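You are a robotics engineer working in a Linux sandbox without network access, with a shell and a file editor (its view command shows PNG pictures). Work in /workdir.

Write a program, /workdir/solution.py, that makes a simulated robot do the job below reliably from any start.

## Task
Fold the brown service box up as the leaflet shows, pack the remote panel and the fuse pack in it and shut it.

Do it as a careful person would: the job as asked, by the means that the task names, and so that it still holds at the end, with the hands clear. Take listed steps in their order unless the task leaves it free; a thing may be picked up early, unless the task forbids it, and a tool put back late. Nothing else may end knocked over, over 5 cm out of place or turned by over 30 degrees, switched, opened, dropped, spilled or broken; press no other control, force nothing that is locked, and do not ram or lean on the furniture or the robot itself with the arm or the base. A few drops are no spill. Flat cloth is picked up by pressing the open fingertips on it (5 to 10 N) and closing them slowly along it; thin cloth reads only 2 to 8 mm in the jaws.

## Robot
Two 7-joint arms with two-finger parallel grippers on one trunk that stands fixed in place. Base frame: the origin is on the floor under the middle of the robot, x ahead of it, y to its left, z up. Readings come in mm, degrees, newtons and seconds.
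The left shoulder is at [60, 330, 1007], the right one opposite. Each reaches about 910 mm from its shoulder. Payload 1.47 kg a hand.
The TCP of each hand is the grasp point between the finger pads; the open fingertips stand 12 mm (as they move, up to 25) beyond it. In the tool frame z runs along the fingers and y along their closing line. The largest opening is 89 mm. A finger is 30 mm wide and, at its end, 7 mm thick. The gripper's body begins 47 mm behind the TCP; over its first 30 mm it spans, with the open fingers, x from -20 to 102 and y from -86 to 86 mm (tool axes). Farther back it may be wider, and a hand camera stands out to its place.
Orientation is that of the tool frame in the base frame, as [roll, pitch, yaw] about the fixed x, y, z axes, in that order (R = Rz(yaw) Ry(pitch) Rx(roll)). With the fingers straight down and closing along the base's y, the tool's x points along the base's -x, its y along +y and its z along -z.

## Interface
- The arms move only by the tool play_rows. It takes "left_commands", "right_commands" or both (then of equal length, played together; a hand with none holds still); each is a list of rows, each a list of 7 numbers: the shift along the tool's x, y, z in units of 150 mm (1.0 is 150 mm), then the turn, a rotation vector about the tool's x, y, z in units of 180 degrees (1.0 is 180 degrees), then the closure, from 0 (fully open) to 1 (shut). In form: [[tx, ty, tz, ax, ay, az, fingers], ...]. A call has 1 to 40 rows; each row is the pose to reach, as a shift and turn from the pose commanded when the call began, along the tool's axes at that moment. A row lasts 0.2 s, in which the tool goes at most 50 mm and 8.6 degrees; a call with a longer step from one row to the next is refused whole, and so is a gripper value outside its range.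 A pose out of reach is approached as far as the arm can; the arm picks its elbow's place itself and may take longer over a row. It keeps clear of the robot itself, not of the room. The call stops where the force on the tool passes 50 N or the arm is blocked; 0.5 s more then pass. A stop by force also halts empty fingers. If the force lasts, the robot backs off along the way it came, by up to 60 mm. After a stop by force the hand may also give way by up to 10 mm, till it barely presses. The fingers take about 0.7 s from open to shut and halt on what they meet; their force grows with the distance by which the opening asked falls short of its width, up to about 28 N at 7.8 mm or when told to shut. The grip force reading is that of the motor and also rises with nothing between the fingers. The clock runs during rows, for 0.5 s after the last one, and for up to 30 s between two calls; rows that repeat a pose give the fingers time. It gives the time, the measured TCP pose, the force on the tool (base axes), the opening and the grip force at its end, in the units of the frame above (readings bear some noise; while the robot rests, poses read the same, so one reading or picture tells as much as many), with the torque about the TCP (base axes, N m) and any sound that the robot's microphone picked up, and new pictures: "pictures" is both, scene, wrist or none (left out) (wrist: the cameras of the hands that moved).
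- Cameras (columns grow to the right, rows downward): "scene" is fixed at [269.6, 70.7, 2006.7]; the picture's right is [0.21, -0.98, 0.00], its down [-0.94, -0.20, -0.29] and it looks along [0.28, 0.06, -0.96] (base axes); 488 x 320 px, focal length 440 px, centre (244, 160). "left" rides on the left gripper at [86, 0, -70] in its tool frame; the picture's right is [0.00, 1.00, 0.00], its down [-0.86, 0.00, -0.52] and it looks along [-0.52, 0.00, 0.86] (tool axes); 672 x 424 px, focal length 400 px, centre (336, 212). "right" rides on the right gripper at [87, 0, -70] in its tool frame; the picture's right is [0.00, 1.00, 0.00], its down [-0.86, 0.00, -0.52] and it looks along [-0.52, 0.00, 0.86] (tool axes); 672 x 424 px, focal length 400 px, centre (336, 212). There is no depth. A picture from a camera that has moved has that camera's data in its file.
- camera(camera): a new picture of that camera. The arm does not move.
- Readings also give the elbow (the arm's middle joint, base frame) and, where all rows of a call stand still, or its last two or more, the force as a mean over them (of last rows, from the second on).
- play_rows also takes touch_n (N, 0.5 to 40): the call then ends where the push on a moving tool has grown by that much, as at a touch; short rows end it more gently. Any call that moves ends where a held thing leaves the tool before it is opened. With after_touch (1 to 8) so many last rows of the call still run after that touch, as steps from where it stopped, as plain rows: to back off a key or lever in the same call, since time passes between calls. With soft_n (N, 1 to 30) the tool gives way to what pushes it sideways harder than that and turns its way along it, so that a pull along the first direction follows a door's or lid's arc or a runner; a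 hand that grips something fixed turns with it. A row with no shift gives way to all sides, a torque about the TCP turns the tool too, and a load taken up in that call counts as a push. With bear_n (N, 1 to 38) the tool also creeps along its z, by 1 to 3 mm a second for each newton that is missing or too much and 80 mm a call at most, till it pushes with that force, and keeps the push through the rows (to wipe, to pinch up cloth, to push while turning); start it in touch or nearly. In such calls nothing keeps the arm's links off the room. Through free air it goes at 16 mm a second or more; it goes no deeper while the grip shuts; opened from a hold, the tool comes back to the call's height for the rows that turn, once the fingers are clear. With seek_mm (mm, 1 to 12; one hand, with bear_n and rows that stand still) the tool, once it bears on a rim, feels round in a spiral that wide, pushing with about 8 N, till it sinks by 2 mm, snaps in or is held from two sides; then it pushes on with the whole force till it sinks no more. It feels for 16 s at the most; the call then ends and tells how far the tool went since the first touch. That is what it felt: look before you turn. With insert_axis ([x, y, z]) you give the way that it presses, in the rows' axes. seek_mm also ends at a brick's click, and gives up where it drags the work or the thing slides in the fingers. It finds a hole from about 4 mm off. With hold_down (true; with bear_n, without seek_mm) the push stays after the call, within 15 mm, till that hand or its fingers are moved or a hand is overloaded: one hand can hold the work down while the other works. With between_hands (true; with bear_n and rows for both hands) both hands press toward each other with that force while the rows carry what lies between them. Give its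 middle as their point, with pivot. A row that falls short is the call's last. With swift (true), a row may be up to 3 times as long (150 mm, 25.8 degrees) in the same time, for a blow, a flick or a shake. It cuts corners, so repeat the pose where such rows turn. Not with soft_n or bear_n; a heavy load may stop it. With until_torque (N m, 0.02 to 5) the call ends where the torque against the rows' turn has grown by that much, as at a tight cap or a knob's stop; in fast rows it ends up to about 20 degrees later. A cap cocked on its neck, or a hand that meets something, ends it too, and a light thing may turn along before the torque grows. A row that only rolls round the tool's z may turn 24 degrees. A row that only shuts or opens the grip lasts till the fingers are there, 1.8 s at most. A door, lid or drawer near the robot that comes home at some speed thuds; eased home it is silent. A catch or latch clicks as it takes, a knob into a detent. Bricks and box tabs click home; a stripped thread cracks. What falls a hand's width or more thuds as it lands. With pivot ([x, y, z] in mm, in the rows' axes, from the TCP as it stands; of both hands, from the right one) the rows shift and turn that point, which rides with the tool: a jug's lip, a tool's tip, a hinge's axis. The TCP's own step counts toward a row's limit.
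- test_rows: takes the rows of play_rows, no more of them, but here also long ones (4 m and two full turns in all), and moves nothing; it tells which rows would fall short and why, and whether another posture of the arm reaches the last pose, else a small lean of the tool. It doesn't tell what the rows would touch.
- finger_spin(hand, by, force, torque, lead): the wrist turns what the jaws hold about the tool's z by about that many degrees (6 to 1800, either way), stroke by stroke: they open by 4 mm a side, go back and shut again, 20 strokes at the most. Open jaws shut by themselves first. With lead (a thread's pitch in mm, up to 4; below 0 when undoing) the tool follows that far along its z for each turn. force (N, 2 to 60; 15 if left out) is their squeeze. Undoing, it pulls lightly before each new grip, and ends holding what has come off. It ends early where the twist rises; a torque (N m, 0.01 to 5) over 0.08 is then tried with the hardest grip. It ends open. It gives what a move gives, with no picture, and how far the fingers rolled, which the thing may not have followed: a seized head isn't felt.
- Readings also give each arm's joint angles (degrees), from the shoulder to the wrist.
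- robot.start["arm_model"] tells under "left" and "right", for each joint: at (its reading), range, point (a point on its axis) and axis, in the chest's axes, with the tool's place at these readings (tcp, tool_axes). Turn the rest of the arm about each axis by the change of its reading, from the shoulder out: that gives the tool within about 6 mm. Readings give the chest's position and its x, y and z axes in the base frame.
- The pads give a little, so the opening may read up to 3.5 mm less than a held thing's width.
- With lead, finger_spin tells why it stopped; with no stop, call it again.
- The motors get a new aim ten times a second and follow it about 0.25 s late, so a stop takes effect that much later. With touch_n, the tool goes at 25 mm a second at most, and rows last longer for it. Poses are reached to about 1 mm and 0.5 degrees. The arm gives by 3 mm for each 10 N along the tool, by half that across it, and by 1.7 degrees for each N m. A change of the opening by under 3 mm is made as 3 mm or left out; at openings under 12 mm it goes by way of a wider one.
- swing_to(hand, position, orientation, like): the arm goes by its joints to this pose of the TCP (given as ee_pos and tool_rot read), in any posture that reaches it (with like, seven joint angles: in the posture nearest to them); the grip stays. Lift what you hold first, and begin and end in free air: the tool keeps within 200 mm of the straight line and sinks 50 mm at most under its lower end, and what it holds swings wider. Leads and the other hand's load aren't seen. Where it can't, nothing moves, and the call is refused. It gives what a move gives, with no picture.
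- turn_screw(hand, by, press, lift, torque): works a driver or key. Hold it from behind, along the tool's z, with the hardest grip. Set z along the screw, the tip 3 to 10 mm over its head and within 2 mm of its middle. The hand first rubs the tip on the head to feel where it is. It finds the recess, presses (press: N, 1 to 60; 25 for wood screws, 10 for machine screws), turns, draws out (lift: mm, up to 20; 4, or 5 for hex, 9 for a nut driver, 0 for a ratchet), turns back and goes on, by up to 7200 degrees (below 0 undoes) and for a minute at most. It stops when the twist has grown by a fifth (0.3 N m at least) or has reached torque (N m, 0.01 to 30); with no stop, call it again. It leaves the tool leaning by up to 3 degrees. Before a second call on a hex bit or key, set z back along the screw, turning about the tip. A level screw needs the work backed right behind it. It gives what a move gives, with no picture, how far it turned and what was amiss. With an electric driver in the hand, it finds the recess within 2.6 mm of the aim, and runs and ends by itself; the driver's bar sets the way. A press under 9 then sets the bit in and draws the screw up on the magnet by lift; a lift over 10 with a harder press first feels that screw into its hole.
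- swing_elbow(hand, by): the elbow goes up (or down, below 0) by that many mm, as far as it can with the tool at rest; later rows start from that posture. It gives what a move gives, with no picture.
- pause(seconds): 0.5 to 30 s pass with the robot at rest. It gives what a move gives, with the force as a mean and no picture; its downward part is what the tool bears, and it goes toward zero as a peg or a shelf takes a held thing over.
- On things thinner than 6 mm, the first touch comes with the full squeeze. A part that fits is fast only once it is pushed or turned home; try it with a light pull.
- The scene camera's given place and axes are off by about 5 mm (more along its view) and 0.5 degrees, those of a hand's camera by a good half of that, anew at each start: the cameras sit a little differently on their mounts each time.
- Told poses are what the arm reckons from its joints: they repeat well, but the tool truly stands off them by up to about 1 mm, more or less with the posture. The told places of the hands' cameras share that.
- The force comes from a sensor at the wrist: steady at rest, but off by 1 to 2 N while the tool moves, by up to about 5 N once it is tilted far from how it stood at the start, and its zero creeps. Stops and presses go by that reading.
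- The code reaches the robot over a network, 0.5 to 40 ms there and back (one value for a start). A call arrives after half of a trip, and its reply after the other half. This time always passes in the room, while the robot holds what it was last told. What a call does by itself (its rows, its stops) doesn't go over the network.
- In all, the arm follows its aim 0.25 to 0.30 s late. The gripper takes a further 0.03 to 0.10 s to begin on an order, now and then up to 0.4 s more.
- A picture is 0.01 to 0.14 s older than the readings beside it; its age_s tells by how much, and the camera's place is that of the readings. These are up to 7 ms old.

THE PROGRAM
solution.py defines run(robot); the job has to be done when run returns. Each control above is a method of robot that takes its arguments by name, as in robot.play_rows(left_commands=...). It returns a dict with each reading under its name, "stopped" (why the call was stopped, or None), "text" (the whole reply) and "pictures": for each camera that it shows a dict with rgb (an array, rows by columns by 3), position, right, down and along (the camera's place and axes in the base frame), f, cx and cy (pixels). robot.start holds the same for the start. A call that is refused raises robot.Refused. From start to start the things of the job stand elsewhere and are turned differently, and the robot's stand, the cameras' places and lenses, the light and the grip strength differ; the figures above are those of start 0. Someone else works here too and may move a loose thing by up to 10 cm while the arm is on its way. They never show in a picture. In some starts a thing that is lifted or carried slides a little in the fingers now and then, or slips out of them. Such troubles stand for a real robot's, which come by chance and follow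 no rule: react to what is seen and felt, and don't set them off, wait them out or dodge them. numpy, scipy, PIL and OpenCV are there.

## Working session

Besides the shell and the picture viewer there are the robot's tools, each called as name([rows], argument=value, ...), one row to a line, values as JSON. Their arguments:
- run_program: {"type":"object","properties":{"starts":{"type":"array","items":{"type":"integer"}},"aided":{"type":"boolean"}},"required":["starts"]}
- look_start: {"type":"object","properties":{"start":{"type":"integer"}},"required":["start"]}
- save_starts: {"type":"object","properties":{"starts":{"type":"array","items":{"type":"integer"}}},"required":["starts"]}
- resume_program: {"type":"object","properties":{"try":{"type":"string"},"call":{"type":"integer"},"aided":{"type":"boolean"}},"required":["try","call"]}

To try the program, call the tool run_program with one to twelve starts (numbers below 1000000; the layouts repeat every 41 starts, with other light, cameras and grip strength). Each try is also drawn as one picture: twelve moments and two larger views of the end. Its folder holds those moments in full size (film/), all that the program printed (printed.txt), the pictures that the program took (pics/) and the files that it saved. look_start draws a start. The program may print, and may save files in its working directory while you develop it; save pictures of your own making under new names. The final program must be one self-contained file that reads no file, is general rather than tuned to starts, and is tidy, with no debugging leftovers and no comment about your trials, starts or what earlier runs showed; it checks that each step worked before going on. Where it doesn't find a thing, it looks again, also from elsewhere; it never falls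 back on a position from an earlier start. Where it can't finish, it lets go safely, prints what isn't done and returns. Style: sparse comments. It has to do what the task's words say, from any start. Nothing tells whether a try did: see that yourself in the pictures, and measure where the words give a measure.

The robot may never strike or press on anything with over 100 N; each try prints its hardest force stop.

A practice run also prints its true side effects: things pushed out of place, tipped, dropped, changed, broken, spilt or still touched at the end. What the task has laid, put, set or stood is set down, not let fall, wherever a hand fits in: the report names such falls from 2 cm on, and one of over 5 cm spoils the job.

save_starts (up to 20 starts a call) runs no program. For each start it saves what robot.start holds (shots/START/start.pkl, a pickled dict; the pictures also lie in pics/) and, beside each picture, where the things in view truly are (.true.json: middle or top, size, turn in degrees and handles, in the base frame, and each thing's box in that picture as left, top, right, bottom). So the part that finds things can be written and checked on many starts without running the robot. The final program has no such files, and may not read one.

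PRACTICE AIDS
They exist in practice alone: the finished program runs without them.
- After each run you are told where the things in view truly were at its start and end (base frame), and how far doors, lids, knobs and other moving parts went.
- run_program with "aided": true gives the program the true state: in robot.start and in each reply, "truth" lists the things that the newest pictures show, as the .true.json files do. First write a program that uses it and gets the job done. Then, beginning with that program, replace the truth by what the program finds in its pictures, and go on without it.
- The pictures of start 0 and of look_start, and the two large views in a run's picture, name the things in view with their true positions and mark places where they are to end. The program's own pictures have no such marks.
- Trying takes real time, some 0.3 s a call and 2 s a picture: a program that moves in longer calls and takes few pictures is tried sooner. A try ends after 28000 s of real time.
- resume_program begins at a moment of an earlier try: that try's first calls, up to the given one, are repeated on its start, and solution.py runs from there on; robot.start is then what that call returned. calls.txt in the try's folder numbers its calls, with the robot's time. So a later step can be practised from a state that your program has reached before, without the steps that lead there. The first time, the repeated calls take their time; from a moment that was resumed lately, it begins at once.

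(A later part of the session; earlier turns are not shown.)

```bash
cd /workdir && sed -n 370,730p src/job.py
```

```text
        self.let_go(holder)

    def near_side(self):
        self.hold(self.bench.lid_hand, -12, 35, 18)
        self.turn_in(self.bench.front_hand, "near side", -38, 134)
        self.let_go(self.bench.lid_hand)

    def ears(self, end):
        """The inner finger sweeps the ear round, then the jaws nip it against the side, which so stays up."""
        hand, holder = (self.bench.lid_hand, self.bench.front_hand)[::end]
        frame, R = self.bench.box.frame, self.slant(hand, 10)
        self.hold(holder, 0, -112 * end, 10)
        sweep = [(128, 116, 100, 60), (128, 116, 32, 60), (96, 116, 32, 60), (66, 110, 32, 60), (54, 80, 32, 60),
                 (56, 52, 32, 50), (62, 50, 32, 26), (66, 50, 32, 19), (66, 50, 32, 19)]
        leave = [(54, 60, 32, 56), (54, 84, 36, 60), (54, 90, 100, 60)]
        for s in (1, -1):
            for way, speed in ((sweep[:2], 35), (sweep[2:], 10), (leave, 15)):
                self.arms.go(hand, *[frame.tip((s * (x + gap / 2), end * y, z), R[:, 2], R[:, 0], gap)
                                     for x, y, z, gap in way], speed=speed)
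        self.let_go(holder)

    def raise_front(self):
        hand, holder = self.bench.front_hand, self.bench.lid_hand
        self.hold(holder, -8, 44, 18, lean=18, camera=-1)
        under = [self.finger(hand, (-66, y, z), UP, 50) for y, z in ((-200, 90), (-200, 20), (-200, -4), (-176, -4))]
        arc = [self.finger(hand, (np.interp(a, [30, 75], [-66, -20]), -81.5 - 90 * cos(a), 90 * sin(a)),
                           (0, sin(a), cos(a)), 50) for a in range(15, 91, 15)]
        self.arms.go(hand, *under, speed=25)
        self.arms.go(hand, *arc, arc[-1], speed=15)
        self.arms.go(hand, *arc[:1:-1], under[0], speed=25)
        self.let_go(holder)

    def stand_sides(self):
        """One finger on each back ear, the far one first, pulls the sides upright and holds the box."""
        hand = self.bench.lid_hand
        way = [self.bench.box.frame.tip((x, 83, z), (-tan(tilt), 0, -1), (0, 1, 0), JAW) for x, z, tilt in (
            (10, 130, 11), (10, 76, 11), (8, 64, 11), (-6, 57, 11), (-8, 53, 6), (-4, 49, 0), (0, 47, 0))]
        self.arms.go(hand, *way[:2])
        self.arms.go(hand, *way[2:], speed=5)
        self.arms.press(hand, 12)

    def roll_front(self):
        hand, box = self.bench.front_hand, self.bench.box

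        def pushing(wall, top, inner, lean, gap):
            bent = box.folded({"front wall": wall, "wall top": top, "inner wall": inner})
            point, push = bent.outside("inner wall", 0, -170)
            back = np.array([0, cos(lean), sin(lean)])
            return self.astride(*(point - 7 * back * np.clip(0.5 + 2 * back @ push, 0, 1))[1:], lean, gap)

        if self.arms.clicks >= 2:
            return
        if box.angles["wall top"]:
            way = [self.astride(y + gap * cos(lean), 22 + gap * sin(lean), lean, gap) for y, lean, gap in (
                (-130, 45, JAW), (-86, 45, JAW), (-86, 45, 62), (-86, 30, 54), (-86, 16, 48))]
        else:
            way = [pushing(*stage) for stage in (
                (min(box.angles["front wall"] - 6, 40), 0, 0, 60, 0), (50, 0, 0, 58, 0), (65, 2, 2, 54, 0),
                (80, 4, 4, 48, 24), (90, 12, 8, 40, 52), (90, 30, 10, 32, 54), (90, 50, 10, 24, 54),
                (90, 70, 10, 20, 54), (90, 85, 15, 16, 52))]
        behind = way[0]._replace(p=way[0].p + box.frame.vector((0, -30, 0)))
        self.stand_sides()
        self.arms.go(hand, lifted(behind, 90), behind)
        self.arms.go(hand, *way, pushing(90, 90, 30, 12, 44), pushing(90, 90, 50, 6, 36),
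                     self.astride(-53, 8, 0, 32), speed=8)
        self.bench.box = box.folded({"wall top": 53, "inner wall": 42})
        self.lock_tabs()
        self.bench.box = box.folded({"wall top": 84, "inner wall": 96})
        self.let_go(*HANDS)

    def lock_tabs(self):
        """Each nip rocks the jaws, which eases the tabs over the base; a press from above clicks them home."""
        hand = self.bench.front_hand
        for _ in range(3):
            for _ in range(8):
                width = np.clip(self.arms.width(hand), 14, 24)
                nip = [self.astride(max(width - 90, -73.5), 8, lean, width - 10) for lean in (-4, -4, -2, 0, 2, 2)]
                self.arms.go(hand, *[self.astride(width - 83, 8, -4, width + 5)] * 2, *nip)
                if self.arms.width(hand) < 11.5:
                    break
            else:
                self.arms.go(hand, *[self.astride(-53, z, 0, 36) for z in (8, 8, 8, 120)], speed=15)
                break
            self.arms.go(hand, *[self.astride(-78.2, 8, 0)] * 3)
            self.arms.go(hand, *[self.astride(-66, z, 0, 24) for z in (8, 8, 8, 8, 66)], speed=15)
            self.arms.go(hand, *[self.astride(-76, z, 0) for z in (66, 66, 66, 39, 39, 60)], speed=5)
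            if self.arms.clicks >= 2:
                return
            self.arms.go(hand, *[self.astride(-63, z, 0, 28) for z in (66, 66, 66, 8)], speed=15)
        raise Failed("the tabs did not click into their slots")

    def raise_back(self):
        """Stands the back wall up, then lays the lid out again, so that the table can back the next folds."""
        hand, holder = self.bench.lid_hand, self.bench.front_hand

        def under(radius, a):
            point = (-102, 81.5 + radius * cos(a), radius * sin(a))
            return self.finger(hand, point, (0, -sin(a), cos(a)), 48, tilt=-20)

        self.hold(holder, -5, 0, lean=30)
        arc = [under(np.interp(a, [40, 70], [176, 160]), a) for a in range(0, 97, 12)]
        self.arms.go(hand, lifted(under(205, -1), 90), under(205, -1), under(176, -1), speed=25)
        self.arms.go(hand, *arc, arc[-1], *arc[:2:-1], under(176, 26), under(270, 26), under(280, 55), speed=30)
        lowest = 14 if 0 < self.bench.box.angles["back wall"] < 8 else 5
        down = [self.finger(hand, (0, 81.5 + 115 * cos(a), CARD + 115 * sin(a)), lean=8)
                for a in np.linspace(64, lowest, 6)]
        self.arms.go(hand, lifted(down[0], 120), *down, *down[::-1][:4], lifted(down[2], 90), speed=25)
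        self.let_go(holder)

    def on_lid(self, angle):
        return self.finger(self.bench.front_hand, (5, 81.5 + 95 * cos(angle), CARD + 1 + 95 * sin(angle)), lean=25)

    def lay_lid(self, hover, way):
        """Keeps the lid just off the table while the other hand gets under its edge, then presses it flat."""
        hand, holder = self.bench.lid_hand, self.bench.front_hand
        self.arms.go(holder, lifted(self.on_lid(40), 100), *[self.on_lid(a) for a in (40, 25, 16, hover)])
        ways = {holder: [self.on_lid(a) for a in (1, -3, -7)]}
        if way:
            self.arms.go(hand, *way[:-4])
            self.arms.go(hand, way[-4], speed=10)
            ways[hand] = way[-3:]
        self.arms.move(ways, speed=4)
        self.arms.press(holder, 20)

    def free_lid(self):
        way = [self.on_lid(a) for a in (3, 12, 24, 40)]
        self.arms.go(self.bench.front_hand, *way, lifted(way[-1], 90), speed=25)

    def wings(self):
        """The wings must end nearly square, to pass inside the sides and yet rub on them."""
        hand, angles = self.bench.lid_hand, self.bench.box.angles
        way = [self.pad(hand, x, 245, 6) for x in (138, 113, 113, 111, 108)]
        self.lay_lid(7, angles["far wing"] <= 22 and [lifted(way[0], 84), lifted(way[0], 24), *way])
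        for name in self.wing_bend:
            if angles[name] < WING_SPAN[0]:
                self.wing_bend[name] += 6 * (angles[name] > 65)
                self.turn_in(hand, name, 245, self.wing_bend[name])
        self.free_lid()

    def flap(self):
        hand = self.bench.lid_hand
        way = [self.finger(hand, (0, y, 26), UP, 55) for y in (345, 312, 312, 309, 302)]
        arc = [self.finger(hand, (0, 283.4 + 32 * cos(a), 1.4 + 32 * sin(a)), (0, -sin(a), cos(a)), 55)
               for a in np.linspace(55, 137, 7)]
        self.lay_lid(10, [lifted(way[0], 84), *way])
        self.arms.go(hand, *arc, arc[-1], speed=10)
        self.arms.go(hand, *arc[:1:-1], lifted(arc[1], 80), speed=15)
        self.free_lid()

    def shut(self):
        """One hand swings the lid over; the other holds the box, then nudges the flap past the front wall."""
        hand, helper, box = self.bench.lid_hand, self.bench.front_hand, self.bench.box
        wall, lid = box.angles["back wall"], box.angles["lid"]

        def behind(wall, lid, y=230):
            point, push = box.folded({"back wall": wall, "lid": lid}).outside("lid", 0, y)
            return self.finger(hand, np.maximum(point, (0, -99, 27)), push, 48)

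        def ease(*way):
            if self.arms.go(hand, *way, touch_n=12):
                raise Failed("the lid catches on something")

        if wall + lid > 168:
            self.arms.go(hand, lifted(behind(90, 70), 90), behind(90, 70))
        else:
            self.hold_at(helper, self.astride(-74, 59, 55), 10)
            first, last = (272, 230) if lid < 25 else (150, 150)
            start = behind(wall - 8, lid, 320) if lid < 25 else behind(wall - 25, lid, first)
            self.arms.go(hand, lifted(start, 120), start, behind(wall - 8, lid, first), speed=25)
            self.arms.go(hand, *[behind(a, lid, first) for a in np.linspace(wall, max(wall, 55), 4)], speed=15)
            ease(*[behind(55 + 35 * t, lid + 8 * t, first + t * (last - first)) for t in (0.33, 0.67, 1)],
                 *[behind(90, a) for a in np.linspace(lid + 8, max(lid + 8, 52), 4)])
            self.arms.go(helper, self.arms.shifted(helper, UP * 10), self.astride(-108, 74, 55), speed=10)
            ease(behind(90, 63), behind(90, 71))
            nudge = [self.astride(y, z, 55) for y, z in ((-80, 73), (-61, 66), (-66, 64), (-76, 64), (-100, 64))]
            self.arms.move({hand: [behind(90, a) for a in (71, 71, 76, 80)], helper: nudge}, speed=6)
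        ease(*[behind(90, a) for a in (82, 85, 87)])
        self.arms.go(hand, behind(91, 89), *[behind(93, 89.5)] * 2, speed=5)
        # Only friction holds the lid, so it must not be let spring.
        self.arms.go(hand, behind(92, 84), speed=0.7)
        self.let_go(*HANDS)


class Packer:
    """Carries the items with the right hand, low over the table."""

    SLOTS = dict(zip(ITEMS, (33, -35)))
    LEAN = 15

    def __init__(self, bench):
        self.bench, self.arms = bench, bench.arms

    def scan(self, *items):
        """Looks over the table to the right of the box until it has seen the items."""
        bench, views = self.bench, []
        for depth, along in ((200, -230), (200, -480), (300, -60), (80, -60), (330, -350), (150, 80)):
            x, y, _ = bench.edge.point((depth, along, 0))
            views += bench.views({"right": bench.overhead(np.clip(x, 440, 740), y)})
            places = {item: find_item(views, item, bench.edge) for item in items}
            if all(places.values()) and len(views) > 1:
                bench.items.update(places)
                return views
        raise Failed("not found on the table: " + ", ".join(item.name for item in items if not places[item]))

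    def grasp(self, item):
        """The least slanted grip across the item that the arm reaches."""
        frame = self.bench.items[item]
        outward = self.arms.outward("right", frame.origin)
        for skew, lean in product((0, 15, -15, 30, -30), (self.LEAN, 28, 40)):
            ahead = level(frame.yaw + skew)
            ahead *= np.sign(ahead @ outward)
            gap = JAW if skew else item.size[1] + 22
            pose = Frame(frame.origin, 0).tip(UP * (5.5 + 12 * sin(lean)), DOWN + ahead * tan(lean), ahead, gap)
            if self.arms.reaches("right", pose):
                return pose
        raise Failed(f"the {item.name} is out of reach")

    def holds(self, item):
        return abs(self.arms.width("right") - item.size[1] - 2) < 6.5

    def pick(self, item):
        for _ in range(6):
            before, grip = self.bench.items[item], self.grasp(item)
            hover = Pose(grip.p - level(heading(grip.R[:, 0])) * 50 + UP * 120, grip.R, JAW)
            now = find_item(self.bench.views({"right": hover}), item, self.bench.edge)
            if not now:
                self.scan(item)
                continue
            self.bench.items[item] = now
            if np.linalg.norm(now.origin - before.origin) > 25:
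                continue
            grip = self.grasp(item)
            self.arms.go("right", lifted(grip, 70), lifted(grip, 26))
            if not self.arms.go("right", grip, touch_n=5):
                shut = grip._replace(gap=item.size[1] - 8)
                self.arms.go("right", *[shut] * 4, lifted(shut, 12), speed=10, loaded=True)
                if self.holds(item):
                    return shut
            self.arms.go("right", *[self.arms.shifted("right", 0, grip.gap)] * 3, lifted(grip, 90))
        raise Failed(f"the {item.name} could not be picked up")

    def carry(self, item, grip, point, spin):
        """Sets the held item down on a point with the camera at a heading, rising only to pass over the box."""
        R = turn(UP * np.radians(spin - heading(grip.R[:, 0])))
        down = Pose(point + R @ (grip.p - self.bench.items[item].origin), R @ grip.R, grip.gap)
        card = self.bench.box.rim()

        def clear(pose):
            near = np.linalg.norm((card - pose.p)[:, :2], axis=1) < 90
            return lifted(pose, (card[near, 2] - TABLE + 14).max(initial=32))

        way = [clear(between(grip, down, t)) for t in np.linspace(0, 1, 16)]
        self.arms.go("right", *way, lifted(down, 30), speed=25, loaded=True)
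        if self.holds(item):
            self.arms.go("right", lifted(down, 4), lifted(down, 1), lifted(down, -4), touch_n=4)
        ajar = self.arms.shifted("right", UP, max(self.arms.width("right"), item.size[1]) + 9)
        self.arms.go("right", *[ajar] * 4, lifted(ajar, 10), lifted(ajar, 30), lifted(ajar, 130))

    def limit(self):
        """How far to the right the hands go while they fold."""
        ends = self.bench.workplace(self.bench.box.frame).point([(0, -187, 0), (0, 324, 0)])
        return min(self.bench.edge.local(ends)[:, 1]) - 130

    def put_aside(self, item, views):
        bench, limit = self.bench, self.limit()
        room = clearance(views, bench.edge, bench.box, ignore=16)
        spots = [bench.edge.point((depth, along, 0)) for depth in range(90, 260, 20)
                 for along in np.arange(limit - 20, limit - 300, -20)]
        spots = [p for p in spots if room(p)[0] > 85 and np.linalg.norm(p - self.arms.chain["right"].shoulder) < 720]
        if not spots:
            raise Failed(f"there is no room to put the {item.name} aside")
        spot = min(spots, key=lambda p: np.linalg.norm(p - bench.items[item].origin))
        self.carry(item, self.pick(item), spot, heading(self.arms.outward("right", spot)))

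    def make_room(self):
        bench = self.bench
        bench.rest("left")
        for _ in range(8):
            views = self.scan(*ITEMS)
            along = {item: bench.edge.local(frame.origin)[1] for item, frame in bench.items.items()}
            item = min((item for item in ITEMS if along[item] > self.limit()), key=along.get, default=None)
            if not item:
                return bench.rest("right")
            self.put_aside(item, views)
        raise Failed("the items could not be put aside")

    def is_packed(self, item, place):
        """Whether the item lies in its half of the box, clear of where the wings and the flap go."""
        length, width, _ = item.size
        corners = place.point(block((-length / 2, length / 2), (-width / 2, width / 2), (0,)))
        x, y, _ = self.bench.box.frame.local(corners).T
        return np.abs(x).max() < 70 and np.abs(y).max() < 64 and (x * np.sign(self.SLOTS[item])).min() > 0

    def pack(self):
        bench = self.bench
        for _ in range(10):
            views = bench.look()
            places = {item: find_item(views, item, bench.edge) for item in ITEMS}
            item = next((i for i in ITEMS if not (places[i] and self.is_packed(i, places[i]))), None)
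            if not item:
                return
            Folder(bench).slide_in()
            bench.rest("left")
            views = self.scan(item)
            if -self.grasp(item).R[2, 2] < cos(self.LEAN + 5):
                self.put_aside(item, views)
                continue
            grip = self.pick(item)
            if np.linalg.norm(grip.p - bench.box.frame.origin) > 250:
                bench.look_down()
                bench.rest("left")
            frame = bench.box.frame
            self.carry(item, grip, frame.point((self.SLOTS[item], 0, CARD)), frame.yaw + 90)
        raise Failed("the items do not both lie in the box")


def plan_steps(bench):
    folder, packer = Folder(bench), Packer(bench)

    def fold(action, wanted, prepare=None):
        return partial(folder.fold, action, wanted, prepare)

    def pair(name, span):
        return {"far " + name: span, "near " + name: span}

    upright = (80, 100)
    return [
        ("find the box", bench.survey),
        ("make room", packer.make_room),
        ("measure the left camera", partial(bench.calibrate, "left")),
        ("bring the box to the table's edge", Shifter(bench).to_edge),
        ("measure the right camera", partial(bench.calibrate, "right")),
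        ("raise the far side", fold(folder.far_side, {"far side": (52, 82)})),
        ("raise the near side", fold(folder.near_side, {"near side": (52, 82)})),
        ("fold the front ears in", fold(partial(folder.ears, -1), pair("front ear", (58, 110)))),
        ("fold the back ears in", fold(partial(folder.ears, 1), pair("back ear", (62, 110)))),
        ("raise the front wall", fold(folder.raise_front, {"front wall": (28, 62)})),
        ("roll the front wall over the ears", fold(folder.roll_front, {"front wall": upright, **pair("side", upright)})),
        ("raise the back wall", fold(folder.raise_back, {"back wall": (7, 28)})),
        ("fold the wings in", fold(folder.wings, pair("wing", WING_SPAN))),
        ("fold the flap in", fold(folder.flap, {"flap": (58, 84)})),
        ("slide the box onto the table", folder.slide_in),
        ("pack the remote panel and the fuse pack", packer.pack),
        ("shut the lid", fold(folder.shut, {"lid": (86, 102), "back wall": upright}, folder.slide_in)),
        ("take the hands away", partial(bench.rest, *HANDS)),
    ]


def run(robot):
    bench = Bench(robot)
    steps = plan_steps(bench)
    for done, (_, step) in enumerate(steps):
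        try:
            step()
        except (Failed, robot.Refused) as failure:
            bench.arms.give_up()
            print(f"Stopped: {failure}. Not done: " + "; ".join(name for name, _ in steps[done:]) + ".")
            return
    print("The box is folded, packed and shut.")
```

```bash
cd /workdir && cat src/see.py; cat tools/dry.py; cat tools/sum tools/lg
```

```text
Item = namedtuple("Item", "name size")
ITEMS = REMOTE, FUSES = Item("remote panel", (96.0, 50.0, 22.0)), Item("fuse pack", (80.0, 46.0, 24.0))


def disc(radius):
    return cv2.getStructuringElement(cv2.MORPH_ELLIPSE, (2 * radius + 1, 2 * radius + 1))


def grown(mask, radius):
    return cv2.dilate(mask.astype(np.uint8), disc(radius)) > 0


def opened(mask, radius):
    return cv2.morphologyEx(mask.astype(np.uint8), cv2.MORPH_OPEN, disc(radius)) > 0


def sample(image, pixels):
    pixels = np.clip(pixels, -9, 9999).astype(np.float32)
    return cv2.remap(image.astype(np.float32), pixels[..., 0], pixels[..., 1], cv2.INTER_LINEAR)


def painted(shape, polygons):
    mask = np.zeros(shape, np.uint8)
    for polygon in polygons:
        cv2.fillPoly(mask, [np.round(np.clip(polygon, -9999, 9999) * 8).astype(np.int32)], 1, shift=3)
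    return mask > 0


def block(x, y, z):
    return np.array([(a, b, c) for a in x for b in y for c in z], float)


def hand_blocks(pose):
    """Boxes round the fingers, their links, the body, the camera and the wrist."""
    half, tip = pose.gap / 2, tip_length(pose.gap)
    blocks = [block((-19, 19), (s * (half - 4), s * (half + 18)), (tip - 45, tip + 4)) for s in (1, -1)]
    blocks += [block((-22, 22), (s * (half - 4), s * (half + 45)), (tip - 60, tip - 35)) for s in (1, -1)]
    blocks += [block((-40, 40), (-60 - half, 60 + half), (-150, -25)), block((30, 115), (-32, 32), (-130, -50)),
               block((-65, 65), (-65, 65), (-300, -90))]
    return [pose.p + corners @ pose.R.T for corners in blocks]


class View:
    """A hand camera's picture. Its mount holds the shift and turn by which the camera sits off its told place."""

    def __init__(self, hand, picture, poses, mount):
        self.hand, self.mount = hand, mount
        self.told_place = np.array(picture["position"], float)
        self.told_axes = np.array([picture["right"], picture["down"], picture["along"]], float).T
        self.focal, self.centre = picture["f"], np.array([picture["cx"], picture["cy"]]) - 0.5
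        self.rgb = cv2.GaussianBlur(picture["rgb"].astype(np.float32), (0, 0), 0.8)
        self.shape = self.rgb.shape[:2]
        self.light = self.rgb.max(axis=2)
        self.red, self.blue = (np.log((self.rgb[..., c] + 6) / (self.rgb[..., 1] + 6)) for c in (0, 2))
        blocks = [b for h, pose in poses.items() for b in hand_blocks(pose)[:4 if h == hand else None]]
        hulls = [cv2.convexHull(self.project(b).astype(np.float32))[:, 0] for b in blocks
                 if ((b - self.told_place) @ self.told_axes[:, 2]).max() > 20]
        self.seen = ~painted(self.shape, hulls)
        self.card = (self.red > -0.07) & (self.blue < -0.1) & (self.blue > -0.45) & (self.light > 45) & self.seen
        self.table = (self.red < -0.2) & (self.light > 55) & self.seen

    def project(self, points):
        q = ((points - self.told_place) @ self.told_axes - self.mount[:3]) @ turn(np.radians(self.mount[3:]))
        return self.centre + self.focal * q[..., :2] / np.maximum(q[..., 2:], 10)

    def place(self):
        return self.told_place + self.told_axes @ self.mount[:3]

    def ground(self, pixels, z=TABLE):
        rays = np.concatenate([(pixels - self.centre) / self.focal, np.ones_like(pixels[..., :1])], axis=-1)
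        rays = rays @ (self.told_axes @ turn(np.radians(self.mount[3:]))).T
        return self.place() + rays * (z - self.place()[2]) / np.minimum(rays[..., 2:], -0.05)

    def faces(self, box):
        """The corners of each panel's face that is turned towards the camera."""
        eye, placings, faces = box.frame.local(self.place()), box.placings(), []
        for name, panel in PANELS.items():
            R, shift = placings[name]
            corners = np.c_[panel.outline, np.full(len(panel.outline), CARD / 2)] @ R.T + shift
            faces.append(corners + R[:, 2] * CARD / 2 * np.tanh((eye - corners[0]) @ R[:, 2] / 10))
        pixels = self.project(box.frame.point(np.vstack(faces)))
        return np.split(pixels, np.cumsum([len(face) for face in faces])[:-1])

    def outline(self, box):
        return painted(self.shape, self.faces(box))


class Plan:
    """A grid on the table top."""

    def __init__(self, cell):
        self.cell, self.corner = cell, np.array([150.0, -800.0])
        x, y = np.meshgrid(np.arange(150, 1050, cell), np.arange(-800, 900, cell))
        self.points = np.dstack([x, y, np.full(x.shape, TABLE)])

    def of(self, view, mask):
        return sample(mask, view.project(self.points)) > 0.5

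    def at(self, values, points):
        return sample(values, (np.reshape(points, (1, -1, 3))[..., :2] - self.corner) / self.cell)[0]


def find_edge(views):
    """The table's front edge, as a frame whose x leads into the table."""
    plan, points = Plan(2), []
    for view in views:
        top = opened(plan.of(view, view.table), 4)
        floor = plan.of(view, view.seen & ~grown(view.card, 3) & ~view.table)
        for row, first in enumerate(top.argmax(axis=1)):
            if first > 12 and floor[row, first - 12:first - 1].all():
                points.append(plan.points[row, first, :2])
    points = np.reshape(points, (-1, 2))
    best = np.zeros(len(points), bool)
    for yaw in np.arange(-25, 25, 0.25):
        depth = points @ level(yaw)[:2]
        near = np.abs(depth - depth[::5, None]) < 4
        best = max([best, *near], key=np.sum)
    if best.sum() < 40 or np.ptp(points[best, 1]) < 200:
        return None
    slope, x = np.polyfit(points[best, 1], points[best, 0], 1)
    rim = 5.0
    return Frame((x - rim, 0), -np.degrees(np.arctan(slope)))


def clearance(views, edge, box, ignore=0, assume_unseen=False):
    """A function that tells how far points on the table are from anything but the box and lines up to a width."""
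    plan = Plan(4)
    free = ~np.any([plan.of(view, view.seen) for view in views], axis=0) & assume_unseen
    free |= edge.local(plan.points)[..., 0] < 16
    for view in views:
        free |= plan.of(view, view.table | grown(view.outline(box), 3))
    blocked = opened(~free, ignore // 8) if ignore else ~free
    distance = np.minimum(cv2.distanceTransform((~blocked).astype(np.uint8), cv2.DIST_L2, 5), 999) * plan.cell
    return lambda points: plan.at(distance, points)


def search_box(views, box, yaws):
    """The place anywhere on the table where the box's outline best matches the card in the pictures."""
    plan, reach, best = Plan(6), 75, (-np.inf, box.frame)
    votes = [plan.of(v, v.card) * 2.0 - plan.of(v, v.seen) for v in views]
    for yaw in yaws:
        turned, score = Box(Frame(box.frame.origin, yaw, box.frame.side), box.angles), 0
        for view, vote in zip(views, votes):
            shadows = [(view.ground(face) - box.frame.origin)[:, :2] / plan.cell + reach for face in view.faces(turned)]
            shadow = painted((2 * reach + 1,) * 2, shadows)
            kernel = 1.5 * shadow - 0.5 * grown(shadow, 2)
            score = score + cv2.filter2D(vote.astype(np.float32), -1, kernel, borderType=cv2.BORDER_CONSTANT)
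        if score.max() > best[0]:
            best = score.max(), Frame(plan.points.reshape(-1, 3)[score.argmax()], yaw, box.frame.side)
    return Box(best[1], box.angles)


def search_angle(views, box, name):
    def misfit(angle):
        trial = box.folded({name: angle})
        wrong = sum(np.count_nonzero((v.outline(trial) ^ v.card) & v.seen) for v in views)
        return wrong + 2 * abs(angle - box.angles[name])

    return box.folded({name: min(range(0, 140, 8), key=misfit)})


class Border:
    """Points on the box's outline in one view, and where the card's border lies beside each of them."""

    def __init__(self, view, box, reach):
        self.view = view
        faces = view.faces(box)
        starts = np.cumsum([0] + [len(face) for face in faces])
        corners, rows = np.vstack(faces), []
        for start, face in zip(starts, faces):
            for i in range(len(face)):
                j = (i + 1) % len(face)
                length = np.linalg.norm(face[j] - face[i])
                rows += [(start + i, start + j, t / length) for t in np.arange(4, length - 3, 5)]
        first, second, share = np.reshape(rows, (-1, 3)).T
        self.first, self.second, self.share = first.astype(int), second.astype(int), share[:, None]
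        points = self.points(box)
        normals = (corners[self.second] - corners[self.first])[:, ::-1] * (1, -1)
        normals /= np.linalg.norm(normals, axis=1, keepdims=True)

        def across(image, steps):
            return sample(image, points[:, None] + np.asarray(steps)[..., None] * normals[:, None])

        covered = painted(view.shape, faces)
        normals[across(covered, [3])[:, 0] > 0.5] *= -1
        usable = (across(covered, [3, 6, 9]).max(axis=1) < 0.5) & (across(covered, [-3, -5]).min(axis=1) > 0.5)
        steps = np.arange(-reach - 3, reach + 4)
        card = across(view.card, steps)
        ends = sum(card[:, k:k + 2 * reach + 2] * (1 if k < 3 else -1) for k in range(6)) > 2.2
        nearest = np.where(ends, np.abs(steps[2:-3] + 0.5), np.inf).argmin(axis=1)
        fine = steps[2:-3][nearest, None] + 0.5 + np.linspace(-3.5, 3.5, 15)
        colours = across(view.rgb, fine)
        contrast = colours[:, 0] - colours[:, -1]
        inside = np.einsum("nsc,nc->ns", colours - colours[:, -1:], contrast) / ((contrast ** 2).sum(1)[:, None] + 1)
        offset = fine[:, 0] - 0.25 + 0.5 * np.clip(3 * inside - 1, 0, 1).sum(axis=1)
        self.visible = usable & (across(view.seen, [-4, 0, 4]).min(axis=1) > 0.5)
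        self.found = self.visible & ends.any(axis=1) & (across(view.seen, fine).min(axis=1) > 0.5)
        self.normals, self.targets = normals, points + offset[:, None] * normals

    def points(self, box):
        corners = np.vstack(self.view.faces(box))
        return corners[self.first] * (1 - self.share) + corners[self.second] * self.share

    def errors(self, box):
        return ((self.points(box) - self.targets) * self.normals).sum(axis=1)[self.found]


def fit_box(views, box, creases=(), calibrate=False):
    """Fits the box's outline to the pictures. Gives the box and the share of its outline that was found."""
    mounts = list({v.hand: v.mount for v in views}.values()) if calibrate else []
    guess = np.r_[box.frame.origin[:2], box.frame.yaw, [box.angles[c] for c in creases], np.zeros(6 * len(mounts))]
    spread = np.r_[50, 50, 20, [8] * len(creases), [1, 1, 1, 0.15, 0.15, 0.15] * len(mounts)]
    values = np.concatenate([guess[:3 + len(creases)], *mounts])

    def build(values):
        for mount, row in zip(mounts, values[3 + len(creases):].reshape(-1, 6)):
            mount[:] = row
        return Box(Frame(values[:2], values[2], box.frame.side), {**box.angles, **dict(zip(creases, values[3:]))})

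    def errors(values):
        trial = build(values)
        return np.concatenate([border.errors(trial) for border in borders])

    for reach in (24, 16, 10, 6, 4, 3):
        borders = [Border(view, build(values), reach) for view in views]
        error = errors(values)
        slopes = np.column_stack([(errors(values + step) - error) / 0.05 for step in 0.05 * np.eye(len(values))])
        change = np.zeros(len(values))
        for _ in range(5):
            weighted = slopes.T / (1 + ((error + slopes @ change) * 4 / reach) ** 2)
            change = np.linalg.solve(weighted @ slopes + np.diag(spread ** -2.0),
                                     (guess - values) / spread ** 2 - weighted @ error)
        values = values + change
    matched = np.count_nonzero(np.abs(errors(values)) < 2.5)
    return build(values), matched / max(sum(border.visible.sum() for border in borders), 80)


def match_face(view, item, blob):
    """Fits the remote's face, a pale screen and a red button on a dark ground, round a red blob."""
    x, y = np.meshgrid(np.arange(-29, 45, 1.5), np.arange(-21.75, 22, 1.5))
    face = np.dstack([x, y, np.full(x.shape, item.size[2])])
    inside = np.minimum(16.3 - np.abs(x - 23), 17.7 - np.abs(y)), 8 - np.hypot(x + 14.5, y)
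    pattern = np.column_stack([np.clip(depth / 3 + 0.5, 0, 1).ravel() for depth in inside])
    pattern -= pattern.mean(axis=0)
    solver = np.linalg.pinv(pattern)

    def errors(values):
        colours = sample(view.rgb, view.project(Frame(values, values[2]).point(face))).reshape(-1, 3)
        colours -= colours.mean(axis=0)
        shades = solver @ colours
        shades[0] = np.maximum(shades[0], 0)
        return (colours - pattern @ shades).ravel() / (np.linalg.norm(colours) + 1e-6)

    button = view.ground(blob, TABLE + item.size[2]).mean(axis=0)
    guess = min((np.r_[(button + 14.5 * level(yaw))[:2], yaw] for yaw in range(0, 360, 10)),
                key=lambda values: np.linalg.norm(errors(values)))
    values = refine(errors, guess)
    return values, np.linalg.norm(errors(values)) / 0.62


def match_block(view, item, blob):
    """Fits the outline of a block of the item's size to a blob."""
    length, width, height = item.size
    corners = block((-length / 2, length / 2), (-width / 2, width / 2), (0, height))
    directions = np.array([level(a)[:2] for a in range(0, 360, 10)]).T
    extent = (blob @ directions).max(axis=0)
    centre, _, yaw = cv2.minAreaRect(view.ground(blob, TABLE + height / 2)[:, :2].astype(np.float32))
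    scale = np.linalg.norm(np.r_[centre, TABLE] - view.place()) / view.focal

    def errors(values):
        gaps = scale * ((view.project(Frame(values, values[2]).point(corners)) @ directions).max(axis=0) - extent)
        return 2 * np.arcsinh((gaps - np.clip(gaps.mean(), -2, 2)) / 2)

    values = min((refine(errors, np.r_[centre, yaw + extra]) for extra in (0, 90)),
                 key=lambda values: np.linalg.norm(errors(values)))
    return values, np.abs(errors(values)).mean() / 2.6


def refine(errors, values):
    for _ in range(10):
        slopes = np.column_stack([errors(values + step) - errors(values - step) for step in np.eye(len(values)) / 2])
        values = values - np.clip(np.linalg.lstsq(slopes, errors(values), rcond=None)[0], -5, 5)
    return values


def find_item(views, item, edge):
    """The item's frame, x along its length, from the view that shows it best."""
    found = []
    for view, tint in product(views, (0.45, 0.3, 0.18)):
        if item is REMOTE:
            mask, match = (view.red + np.minimum(view.blue, 0) > tint), match_face
        else:
            mask, match = (view.blue + np.maximum(view.red, 0) < -tint) & (np.abs(view.red - 0.15) < 0.3), match_block
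        mask = opened(mask & (view.light > 45) & view.seen, 1)
        _, labels = cv2.connectedComponents(grown(mask, 2).astype(np.uint8))
        hidden = grown(np.pad(~view.seen[1:-1, 1:-1], 1, constant_values=True), 2)
        for label in np.flatnonzero(np.bincount(labels[mask]) > 30):
            blob = mask & (labels == label)
            if not (blob & hidden).any():
                values, misfit = match(view, item, np.argwhere(blob)[:, ::-1].astype(float))
                frame = Frame(values, values[2])
                if misfit < 1 and edge.local(frame.origin)[0] > -40:
                    found.append(((misfit + 0.3) * np.linalg.norm(frame.origin - view.place()), frame))
    return min(found, key=lambda pair: pair[0])[1] if found else None
import sys
for _f in ('core','model','see','job'): exec(compile(open(f'/workdir/src/{_f}.py').read(),f'/workdir/src/{_f}.py','exec'))
import pickle,collections
from scipy.spatial import cKDTree
def cloud(p):
    h,t=p.gap/2,tip_length(p.gap); g=lambda x,y,z:block(*[np.linspace(a,b,max(2,int(abs(b-a)/14))) for a,b in(x,y,z)])
    c=[g((-13,13),(s*h,s*(h+7)),(t-41,t-.5)) for s in(1,-1)]+[g((-14,14),(s*h,s*(h+48)),(t-72,t-55)) for s in(1,-1)]+[g((-20,38),(-60,60),(-150,-47)),g((64,102),(-21,21),(-100,-59)),g((-60,40),(-35,35),(-140,-100))]
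    return p.p+np.vstack(c)@p.R.T
class Fake:
    class Refused(Exception): pass
    def __init__(s):
        s.start=pickle.load(open('/workdir/shots/0/start.pkl','rb')); s.r=dict(s.start,stopped=None,text='click'); s.n=0; s.w=collections.defaultdict(lambda:[0,999,999]); s.t=0
        s.p={h:Pose(np.array(s.r[h+'_ee_pos']),Rotation.from_euler('xyz',s.r[h+'_tool_rot'],degrees=True).as_matrix(),89) for h in HANDS}
    def out(s):
        for h,p in s.p.items(): s.r.update({h+'_ee_pos':p.p,h+'_tool_rot':Rotation.from_matrix(p.R).as_euler('xyz',degrees=True),h+'_grip_width':p.gap})
        s.n+=1; return dict(s.r)
    def swing_to(s,hand,position,orientation,like): s.p[hand]=Pose(np.array(position),Rotation.from_euler('xyz',orientation,degrees=True).as_matrix(),s.p[hand].gap); return s.out()
    def pause(s,seconds): return s.out()
    def play_rows(s,**k):
        p0=dict(s.p); rows={h:k[h+'_commands'] for h in HANDS if h+'_commands' in k}
        for i in range(len(list(rows.values())[0])):
            w=s.w[s.step]; s.t+=.2
            for h in rows:
                r=np.array(rows[h][i]); q=Pose(p0[h].p+p0[h].R@r[:3]*150,p0[h].R@turn(r[3:6]*np.pi),89*(1-r[6]))
                assert np.linalg.norm(q.p-s.p[h].p)<=50 and np.degrees(np.linalg.norm(rotvec(q.R.T@s.p[h].R)))<=8.6,'step'
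                s.p[h]=q; w[0]=max(w[0],(lambda d:np.hypot(np.hypot(*d[:2])-76,d[2]-246))((q.p-b.arms.chain[h].shoulder)@q.R))
            c=[cloud(p) for p in s.p.values()]; d=cKDTree(c[0]).query(c[1])[0].min(); d<min(15,w[1]) and EX>400 and print('close',s.step,round(d),[np.round(b.box.frame.local(p.p)).tolist() for p in s.p.values()]); w[1]=min(w[1],d); c=np.vstack(c); c=c[c[:,0]>EX]
            if len(c): w[2]=min(w[2],c[:,2].min()-740)
        return s.out()
for EX,yaw in ((490,4),(325,183)):
    f=Fake(); b=Bench(f); W={ITEMS[0]:Frame((EX+100,-100),20),ITEMS[1]:Frame((EX+230,-150),-40)}
    b.views=lambda poses,b=b:(b.arms.move({h:[p] for h,p in poses.items()}),[None]*len(poses))[1]
    find_edge=lambda v:Frame((EX,0),0); search_box=lambda *a:Box(Frame((EX+120,300),yaw)); fit_box=lambda v,box,*a,**k:(box,1); search_angle=lambda v,box,*a:box
    find_item=lambda v,i,*a:W[i]; clearance=lambda *a,**k:(lambda p:np.full(len(np.reshape(p,(-1,3))),99.))
    if 'S0' not in dir(): S0,D0=Shifter.shove,Packer.carry
    def sh(s,x): S0(s,x); b.box=Box(x.frames[-1],b.box.angles)
    def sd(s,i,g,p,a): D0(s,i,g,p,a); W[i]=Frame(p,a)
    Shifter.shove,Packer.carry,Packer.holds=sh,sd,lambda s,i:True
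    try: exec(open('/workdir/tools/dry_extra.py').read())
    except FileNotFoundError: pass
    for i,(name,step) in enumerate(plan_steps(b)): f.step=i; step()
    print(EX,f.n,'calls',round(f.t),'s  step:reach/hands/table',' '.join(f'{k}:{w[0]:.0f}/{w[1]:.0f}/{w[2]:.0f}' for k,w in f.w.items()))
#!/usr/bin/env python3
# sum RUN: one line per try: steps that needed repeats, stops, failures
import sys,glob,re
for d in sorted(glob.glob(f'/workdir/runs/{sys.argv[1]}*')):
    L=open(d+'/log.txt').read().split('\n'); out=[]; st={}
    for l in L:
        m=re.match(r'== (\d+)',l)
        if m: cur=st[int(m[1])]=[]
        else: cur.append(l)
    for k,ls in st.items():
        looks=[l for l in ls if 'LOOK' in l]; f=[]
        if k==3: f.append(f'{len(looks)-1}push')
        elif k in(1,15): f.append(f"{sum('carry' in l and 'TOUCH' in l or 'carry' in l and 'changed by' in l for l in ls)}set/{sum(' pick ' in l for l in ls)/3:.1f}pick")
        elif len(looks)>1: f.append(f'{len(looks)}looks')
        if k not in(14,) and any(' drag ' in l for l in ls): f.append('drag')
        if k==10: f.append(f"{sum('lock_tabs' in l for l in ls)-3}nip")
        for w in('passed its limit','out of reach','blocked','left the tool','thud','short'):
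            if any(w in l for l in ls): f.append(w.upper())
        q=[float(re.search(r'q=([\d.]+)',l)[1]) for l in looks]
        if q and min(q)<.85 and k!=15: f.append(f'q{min(q)}')
        F=[max(abs(int(x)) for x in m.split()) for l in ls for m in re.findall(r'F\(([^)]*)\)',l)]
        if F and max(F)>27: f.append(f'F{max(F)}')
        if f: out.append(f"{k}:{','.join(f)}")
    last=[l for l in L if 'LOOK' in l][-1:] or ['']
    print(d.split('/')[-1],' '.join(out),'| END' if 'END' in '\n'.join(L) else f'| FAIL@{k} '+[l for l in L if l][-1][-90:],' '.join(re.findall(r'(?:bw|lid|flap|Fw|Nw)=\S+',last[0])))
#!/bin/bash
# lg RUN [from step [to step]]: short log
d=$(ls -d /workdir/runs/$1* | head -1)
awk -v a=${2:-0} -v b=${3:-99} '/^== /{s=$2} s>=a&&s<=b' $d/log.txt | sed -E 's/ q\([^)]*\)//g; s/stops so far: [0-9]+, the hardest at [0-9]+ N( \| )?//; s/stopped in row ([0-9]+) \((left|right) hand\): the force on the tool changed.*/TOUCH@\1/' | grep -vE "^[0-9]+ (views|straighten|rest|let_go|hold_at|shove|survey)( [lr]\([^)]*\) g[0-9]+( F\([^)]*\))?)+ *$" | sed -E "s/ (Ffe|Nfe|Fbe|Nbe)=[0-9]+\/[0-9]+//g" | cut -c1-170
```

```bash
cd /workdir && tools/sum 041; tools/lg 041_start6 10 17; ls runs/041_start6; cat runs/041_start6/printed.txt | head -30
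```

```text
041_start2 1:2set/2.0pick 3:5push 4:q0.54 6:5looks,drag,OUT OF REACH,SHORT | FAIL@6 <run_path>.Failed: the near side stands at -1 degrees 
041_start36 1:2set/2.0pick 3:4push 6:4looks,OUT OF REACH,SHORT | FAIL@6 <run_path>.Failed: the near side stands at -1 degrees 
041_start37 1:2set/2.0pick 3:3push 6:4looks,OUT OF REACH,SHORT | FAIL@6 <run_path>.Failed: the near side stands at 1 degrees 
041_start6 1:2set/2.0pick 3:5push 10:2nip 11:q0.84 15:2set/2.0pick 16:4looks | FAIL@16 <run_path>.Failed: the lid stands at 15 degrees, the back wall stands at 6 degrees bw=6/1 lid=15/17 flap=67/77 Fw=84/83 Nw=77/85
== 10 roll the front wall over the ears (call 145)
146 stand_sides r(10 83 76) g89 
147 stand_sides r(1 82 50) g90 F(0 -0 4) Ns=79 Fs=77 
148 stand_sides r(-0 83 41) g91 F(0 0 5) Ns=88 Fs=88 
149 roll_front l(-0 -188 46) g0 Nfe=88 Ns=92 Nbe=81 Fs=92 Fbe=81 
150 roll_front l(0 -68 10) g33 F(1 -2 3) fw=90 wt=97 iw=54 Ffe=90 
151 lock_tabs l(-0 -75 8) g17 F(-1 -1 5) G7 wt=73 iw=98 
152 lock_tabs l(-1 -78 7) g10 G8 wt=70 iw=110 
153 lock_tabs l(-1 -79 7) g9 G28 
154 lock_tabs l(-1 -79 65) g24 wt=72 iw=107 
155 lock_tabs l(-1 -76 59) g0 wt=93 iw=86 heard: click, click
156 let_go l(-1 -76 149) g0 r(-5 86 118) g89 Nbe=79 
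  LOOK 159 True q=0.88 at 527.7 114.6 2.9 err 0.7 -1.4 -0.1  fw=87/89 Fs=91/92 Ns=87/92
== 11 raise the back wall (call 160)
163 raise_back r(-109 258 -20) g0 
164 raise_back r(-101 252 217) g0 Ns=89 lid=30 Fs=89 
165 raise_back r(0 160 169) g0 lid=18 
  LOOK 169 True q=0.84 at 528.7 116.0 2.9 err 1.7 1.0 -0.1  fw=87/89 bw=16/1 Fs=89/89 Ns=85/89
== 12 fold the wings in (call 170)
171 lay_lid l(6 190 22) g0 lid=16 
172 lay_lid r(116 244 27) g50 lid=12 
173 lay_lid r(91 245 26) g50 
174 lay_lid l(4 191 8) g0 F(-7 1 17) r(88 247 25) g51 F(5 -1 -4) bw=2 lid=8 Fw=17 tilt=10 
175 lay_lid l(4 191 8) g0 F(-8 2 22) 
176 turn_in r(25 245 33) g51 F(2 -0 4) Fw=161 
177 turn_in r(67 305 120) g50 Fw=84 tilt=8 
178 turn_in r(-95 244 2) g52 F(-6 -2 -0) lid=6 
179 turn_in r(-25 244 35) g50 F(-2 0 3) Nw=165 lid=2 tilt=4 
180 turn_in r(-67 305 120) g50 Nw=85 
181 free_lid l(7 165 155) g0 lid=8 tilt=0 
  LOOK 184 True q=0.89 at 530.6 114.1 1.8 err 1.6 -0.9 -0.2  fw=86/89 bw=8/2 Fs=89/89 Fw=82/84 Ns=85/89 Nw=83/85
== 13 fold the flap in (call 185)
186 lay_lid l(4 189 26) g0 
187 lay_lid r(-0 347 15) g0 
188 lay_lid r(-1 314 14) g0 
189 lay_lid l(5 191 10) g0 F(-9 5 20) r(-1 305 13) g0 F(2 -3 0) lid=3 flap=54 tilt=2 
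190 lay_lid l(5 191 8) g0 F(-9 5 23) flap=66 tilt=4 
191 flap r(-1 253 35) g0 F(1 -3 1) flap=138 
192 flap r(-1 301 100) g0 flap=71 
193 free_lid l(6 166 156) g0 lid=7 tilt=0 
  LOOK 195 True q=0.91 at 529.0 114.3 2.2 err 0.0 0.3 0.2  fw=89/89 bw=8/2 flap=67/71 Fs=87/89 Fw=81/84 Ns=87/90 Nw=84/85
== 14 slide the box onto the table (call 196)
197 drag l(-84 -10 61) g36 
198 drag l(-18 3 22) g3 G25 tilt=2 
199 drag l(-23 -28 139) g30 tilt=0 
  LOOK 201 True q=0.92 at 592.3 114.2 2.3 err -0.7 0.2 0.3  fw=91/89 bw=9/2 flap=68/71 Fs=87/89 Fw=81/84 Ns=87/89 Nw=84/85
== 15 pack the remote panel and the fuse pack (call 202)
  LOOK 204 True q=0.92 at 592.5 114.0 2.3 err -0.5 0.0 0.3  fw=91/89 bw=9/2 flap=68/71 Fs=87/89 Fw=81/84 Ns=87/89 Nw=83/85
213 pick r(68 475 35) g72 
214 pick r(66 472 8) g72 
215 pick r(68 472 16) g50 G22 
  LOOK 218 True q=0.96 at 592.2 115.3 1.7 err -0.8 1.3 -0.3 edge 492/2.0 
220 carry r(34 -2 35) g50 G22 
221 carry r(33 -2 8) g50 G22 TOUCH@3
222 carry r(33 -1 141) g59 
  LOOK 224 True q=0.92 at 592.1 113.9 2.2 err -0.9 -0.1 0.2  fw=91/89 bw=9/2 flap=69/71 Fs=87/89 Fw=82/84 Ns=87/89 Nw=84/85
233 pick r(-12 573 34) g68 
234 pick r(-12 573 9) g68 
235 pick r(-11 573 16) g45 G18 
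  LOOK 238 True q=0.97 at 591.9 115.1 1.8 err -1.1 1.1 -0.2 edge 492/1.9 
240 carry r(-36 -2 38) g45 G17 
241 carry r(-35 -1 8) g45 G17 TOUCH@3
242 carry r(-37 -0 141) g55 
  LOOK 244 True q=0.96 at 590.8 113.6 2.1 err -0.2 -0.4 0.1  fw=91/89 bw=9/2 flap=69/71 Fs=87/89 Fw=82/84 Ns=87/89 Nw=83/85
== 16 shut the lid (call 245)
248 shut r(0 274 15) g0 lid=12 
249 shut r(1 201 146) g0 lid=52 
250 ease r(0 103 149) g0 F(1 -2 2) Nbe=90 lid=94 TOUCH@5
251 withdraw l(-3 -117 187) g0 bw=10 Fbe=83 
252 withdraw r(0 140 291) g0 Nbe=84 lid=46 
253 views l(-107 -157 269) g89 r(-108 210 270) g89 bw=4 
  LOOK 255 True q=0.99 at 592.3 114.1 2.1 err -0.7 -0.9 -0.9  fw=88/89 bw=8/4 lid=42/46 flap=68/71 Fs=87/90 Fw=83/83 Ns=86/90 Nw=82/85
259 shut r(1 156 17) g0 bw=-0 lid=4 flap=108 
260 shut r(0 119 49) g0 lid=22 flap=76 
261 ease r(0 -3 120) g0 
262 shut l(-0 -108 73) g0 
263 ease r(1 -21 93) g0 
264 shut l(-0 -100 63) g0 r(1 -25 78) g0 
265 ease r(1 -27 66) g0 
266 shut r(1 -30 57) g0 
267 shut r(1 -29 68) g0 
  LOOK 270 True q=0.98 at 592.3 114.2 2.0 err -0.7 -0.8 -1.0  fw=88/89 bw=7/1 lid=17/22 flap=68/76 Fs=87/90 Fw=85/83 Ns=86/90 Nw=78/85
274 shut r(0 274 28) g0 
275 shut r(0 163 166) g0 lid=65 
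276 ease r(0 95 155) g0 Nbe=91 lid=94 TOUCH@4
277 withdraw l(-3 -115 187) g0 Nbe=88 bw=10 
278 withdraw r(1 133 298) g0 Nbe=84 lid=46 
  LOOK 280 True q=0.98 at 593.9 115.8 3.2 err -0.1 -0.2 -0.8  fw=88/89 bw=7/4 lid=42/46 flap=67/76 Fs=87/90 Fw=82/83 Ns=86/90 Nw=77/85
284 shut r(-0 156 16) g0 bw=-0 lid=2 flap=107 
285 shut r(-0 118 50) g0 lid=17 
286 ease r(-0 -4 121) g0 
287 shut l(-1 -108 73) g0 
288 ease r(0 -22 94) g0 
289 shut l(-1 -100 63) g0 r(0 -26 78) g0 
290 ease r(-0 -27 66) g0 
291 shut r(-0 -30 56) g0 
292 shut r(0 -29 68) g0 
  LOOK 295 True q=0.97 at 593.8 115.9 3.1 err -0.2 -1.1 -0.9  fw=88/89 bw=6/1 lid=15/17 flap=67/77 Fs=87/90 Fw=84/83 Ns=86/90 Nw=77/85
Traceback (most recent call last):
  File "solution.py", line 1498, in run
    step()
    ~~~~^^
  File "solution.py", line 1024, in fold
    raise Failed(trouble or ", ".join(wrong))
<run_path>.Failed: the lid stands at 15 degrees, the back wall stands at 6 degrees

calls.txt
film
film.png
log.txt
looks.pkl
pics
printed.txt
solution.py
state0.json
state1.json
state10.json
state11.json
state12.json
state13.json
state14.json
state15.json
state16.json
state2.json
state3.json
state4.json
state5.json
state6.json
state7.json
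state8.json
state9.json
FAILED shut the lid the lid stands at 15 degrees, the back wall stands at 6 degrees
```

```bash
cd /workdir && tools/lg 041_start36 4 7; ls shots/0 shots/0/pics; cat shots/0/pics/*scene*.true.json | python3 -c "
import json,sys
d=json.load(sys.stdin)
for t in (d if isinstance(d,list) else d.get('things',d)): print(t)
" | cut -c1-330
```

```text
== 4 measure the right camera (call 75)
  LOOK 83 True q=0.98 at 362.6 6.8 -7.4 err -2.4 -0.2 -0.4 edge 323/-7.1 
== 5 raise the far side (call 84)
85 far_side l(128 -37 28) g49 r(-112 38 -2) g0 tilt=11 
86 far_side l(100 -37 25) g49 
87 far_side r(-111 38 78) g0 tilt=8 
88 hold_at r(22 22 15) g0 F(-2 -0 8) Fs=11 tilt=3 
89 hold_at r(21 22 11) g0 F(-4 -2 21) Fs=19 tilt=0 
90 turn_in l(33 -36 53) g50 F(4 -2 2) Fs=132 
91 turn_in l(71 -98 120) g49 Fs=68 
  LOOK 94 True q=0.89 at 361.3 6.4 -5.8 err -0.7 -1.6 0.2  Fs=65/68
== 6 raise the near side (call 95)
98 turn_in l(-92 -111 159) g56 left hand out of reach, approached as far as the arm can: row 6 (row 6: the arm would meet the robot's body; short by 28.0 mm and 4.0 degre
99 turn_in l(-92 -99 137) g50 left hand out of reach, approached as far as the arm can: row 2 (row 2: the arm would meet the robot's body; short by 6.0 mm and 0.0 degrees
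100 turn_in l(-72 -98 120) g50 
  LOOK 104 True q=0.89 at 361.6 6.5 -5.7 err -0.4 -1.5 0.3  Fs=65/68 Ns=-2/-1
108 turn_in l(-89 -114 163) g61 left hand out of reach, approached as far as the arm can: row 5 (row 5: the arm would meet the robot's body; short by 5.0 mm and 1.0 degre
109 turn_in l(-91 -98 135) g50 left hand out of reach, approached as far as the arm can: row 3 (row 3: the arm would meet the robot's body; short by 11.0 mm and 1.0 degre
110 turn_in l(-71 -97 120) g50 
  LOOK 114 True q=0.89 at 362.0 6.7 -5.7 err -1.0 -1.3 0.3  Fs=65/68 Ns=-2/-1
118 turn_in l(-90 -114 163) g61 left hand out of reach, approached as far as the arm can: row 5 (row 5: the arm would meet the robot's body; short by 5.0 mm and 1.0 degre
119 turn_in l(-91 -97 136) g50 left hand out of reach, approached as far as the arm can: row 3 (row 3: the arm would meet the robot's body; short by 11.0 mm and 1.0 degre
120 turn_in l(-72 -98 120) g50 
  LOOK 124 True q=0.88 at 362.1 6.7 -5.6 err -0.9 -1.3 -0.6  Fs=65/68 Ns=-2/-1
128 turn_in l(-90 -114 163) g61 left hand out of reach, approached as far as the arm can: row 5 (row 5: the arm would meet the robot's body; short by 5.0 mm and 1.0 degre
129 turn_in l(-91 -99 136) g50 left hand out of reach, approached as far as the arm can: row 3 (row 3: the arm would meet the robot's body; short by 13.0 mm and 1.0 degre
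130 turn_in l(-71 -98 120) g50 
  LOOK 134 True q=0.89 at 362.6 7.2 -5.5 err -0.4 -0.8 -0.5  Fs=65/68 Ns=-1/-1
Traceback (most recent call last):
  File "solution.py", line 1498, in run
    step()
    ~~~~^^
  File "solution.py", line 1024, in fold
    raise Failed(trouble or ", ".join(wrong))
<run_path>.Failed: the near side stands at -1 degrees

shots/0:
pics
start.pkl

shots/0/pics:
000_left.json
000_left.png
000_left.true.json
000_right.json
000_right.png
000_right.true.json
000_scene.json
000_scene.png
000_scene.true.json
{'name': 'brown service box', 'centre': [672.0, 291.0, 741.0], 'size': [163.0, 163.0, 3.0], 'yaw': -3.0, 'tilt': 0, 'foot_top_z': [740.0, 743.0], 'box': [169, 112, 235, 174]}
{'name': 'remote panel', 'centre': [628.0, -204.0, 751.0], 'size': [50.0, 96.0, 22.0], 'yaw': -92.0, 'tilt': 0, 'foot_top_z': [740.0, 762.0], 'box': [352, 170, 375, 206]}
{'name': 'brown service box inside', 'top': [672.0, 293.0, 743.0], 'size': [136.0, 126.0], 'yaw': -3.0}
{'name': 'fuse pack', 'centre': [709.0, -59.0, 752.0], 'size': [46.0, 80.0, 24.0], 'yaw': 168.0, 'tilt': 0, 'foot_top_z': [740.0, 764.0], 'box': [303, 140, 335, 165]}
```

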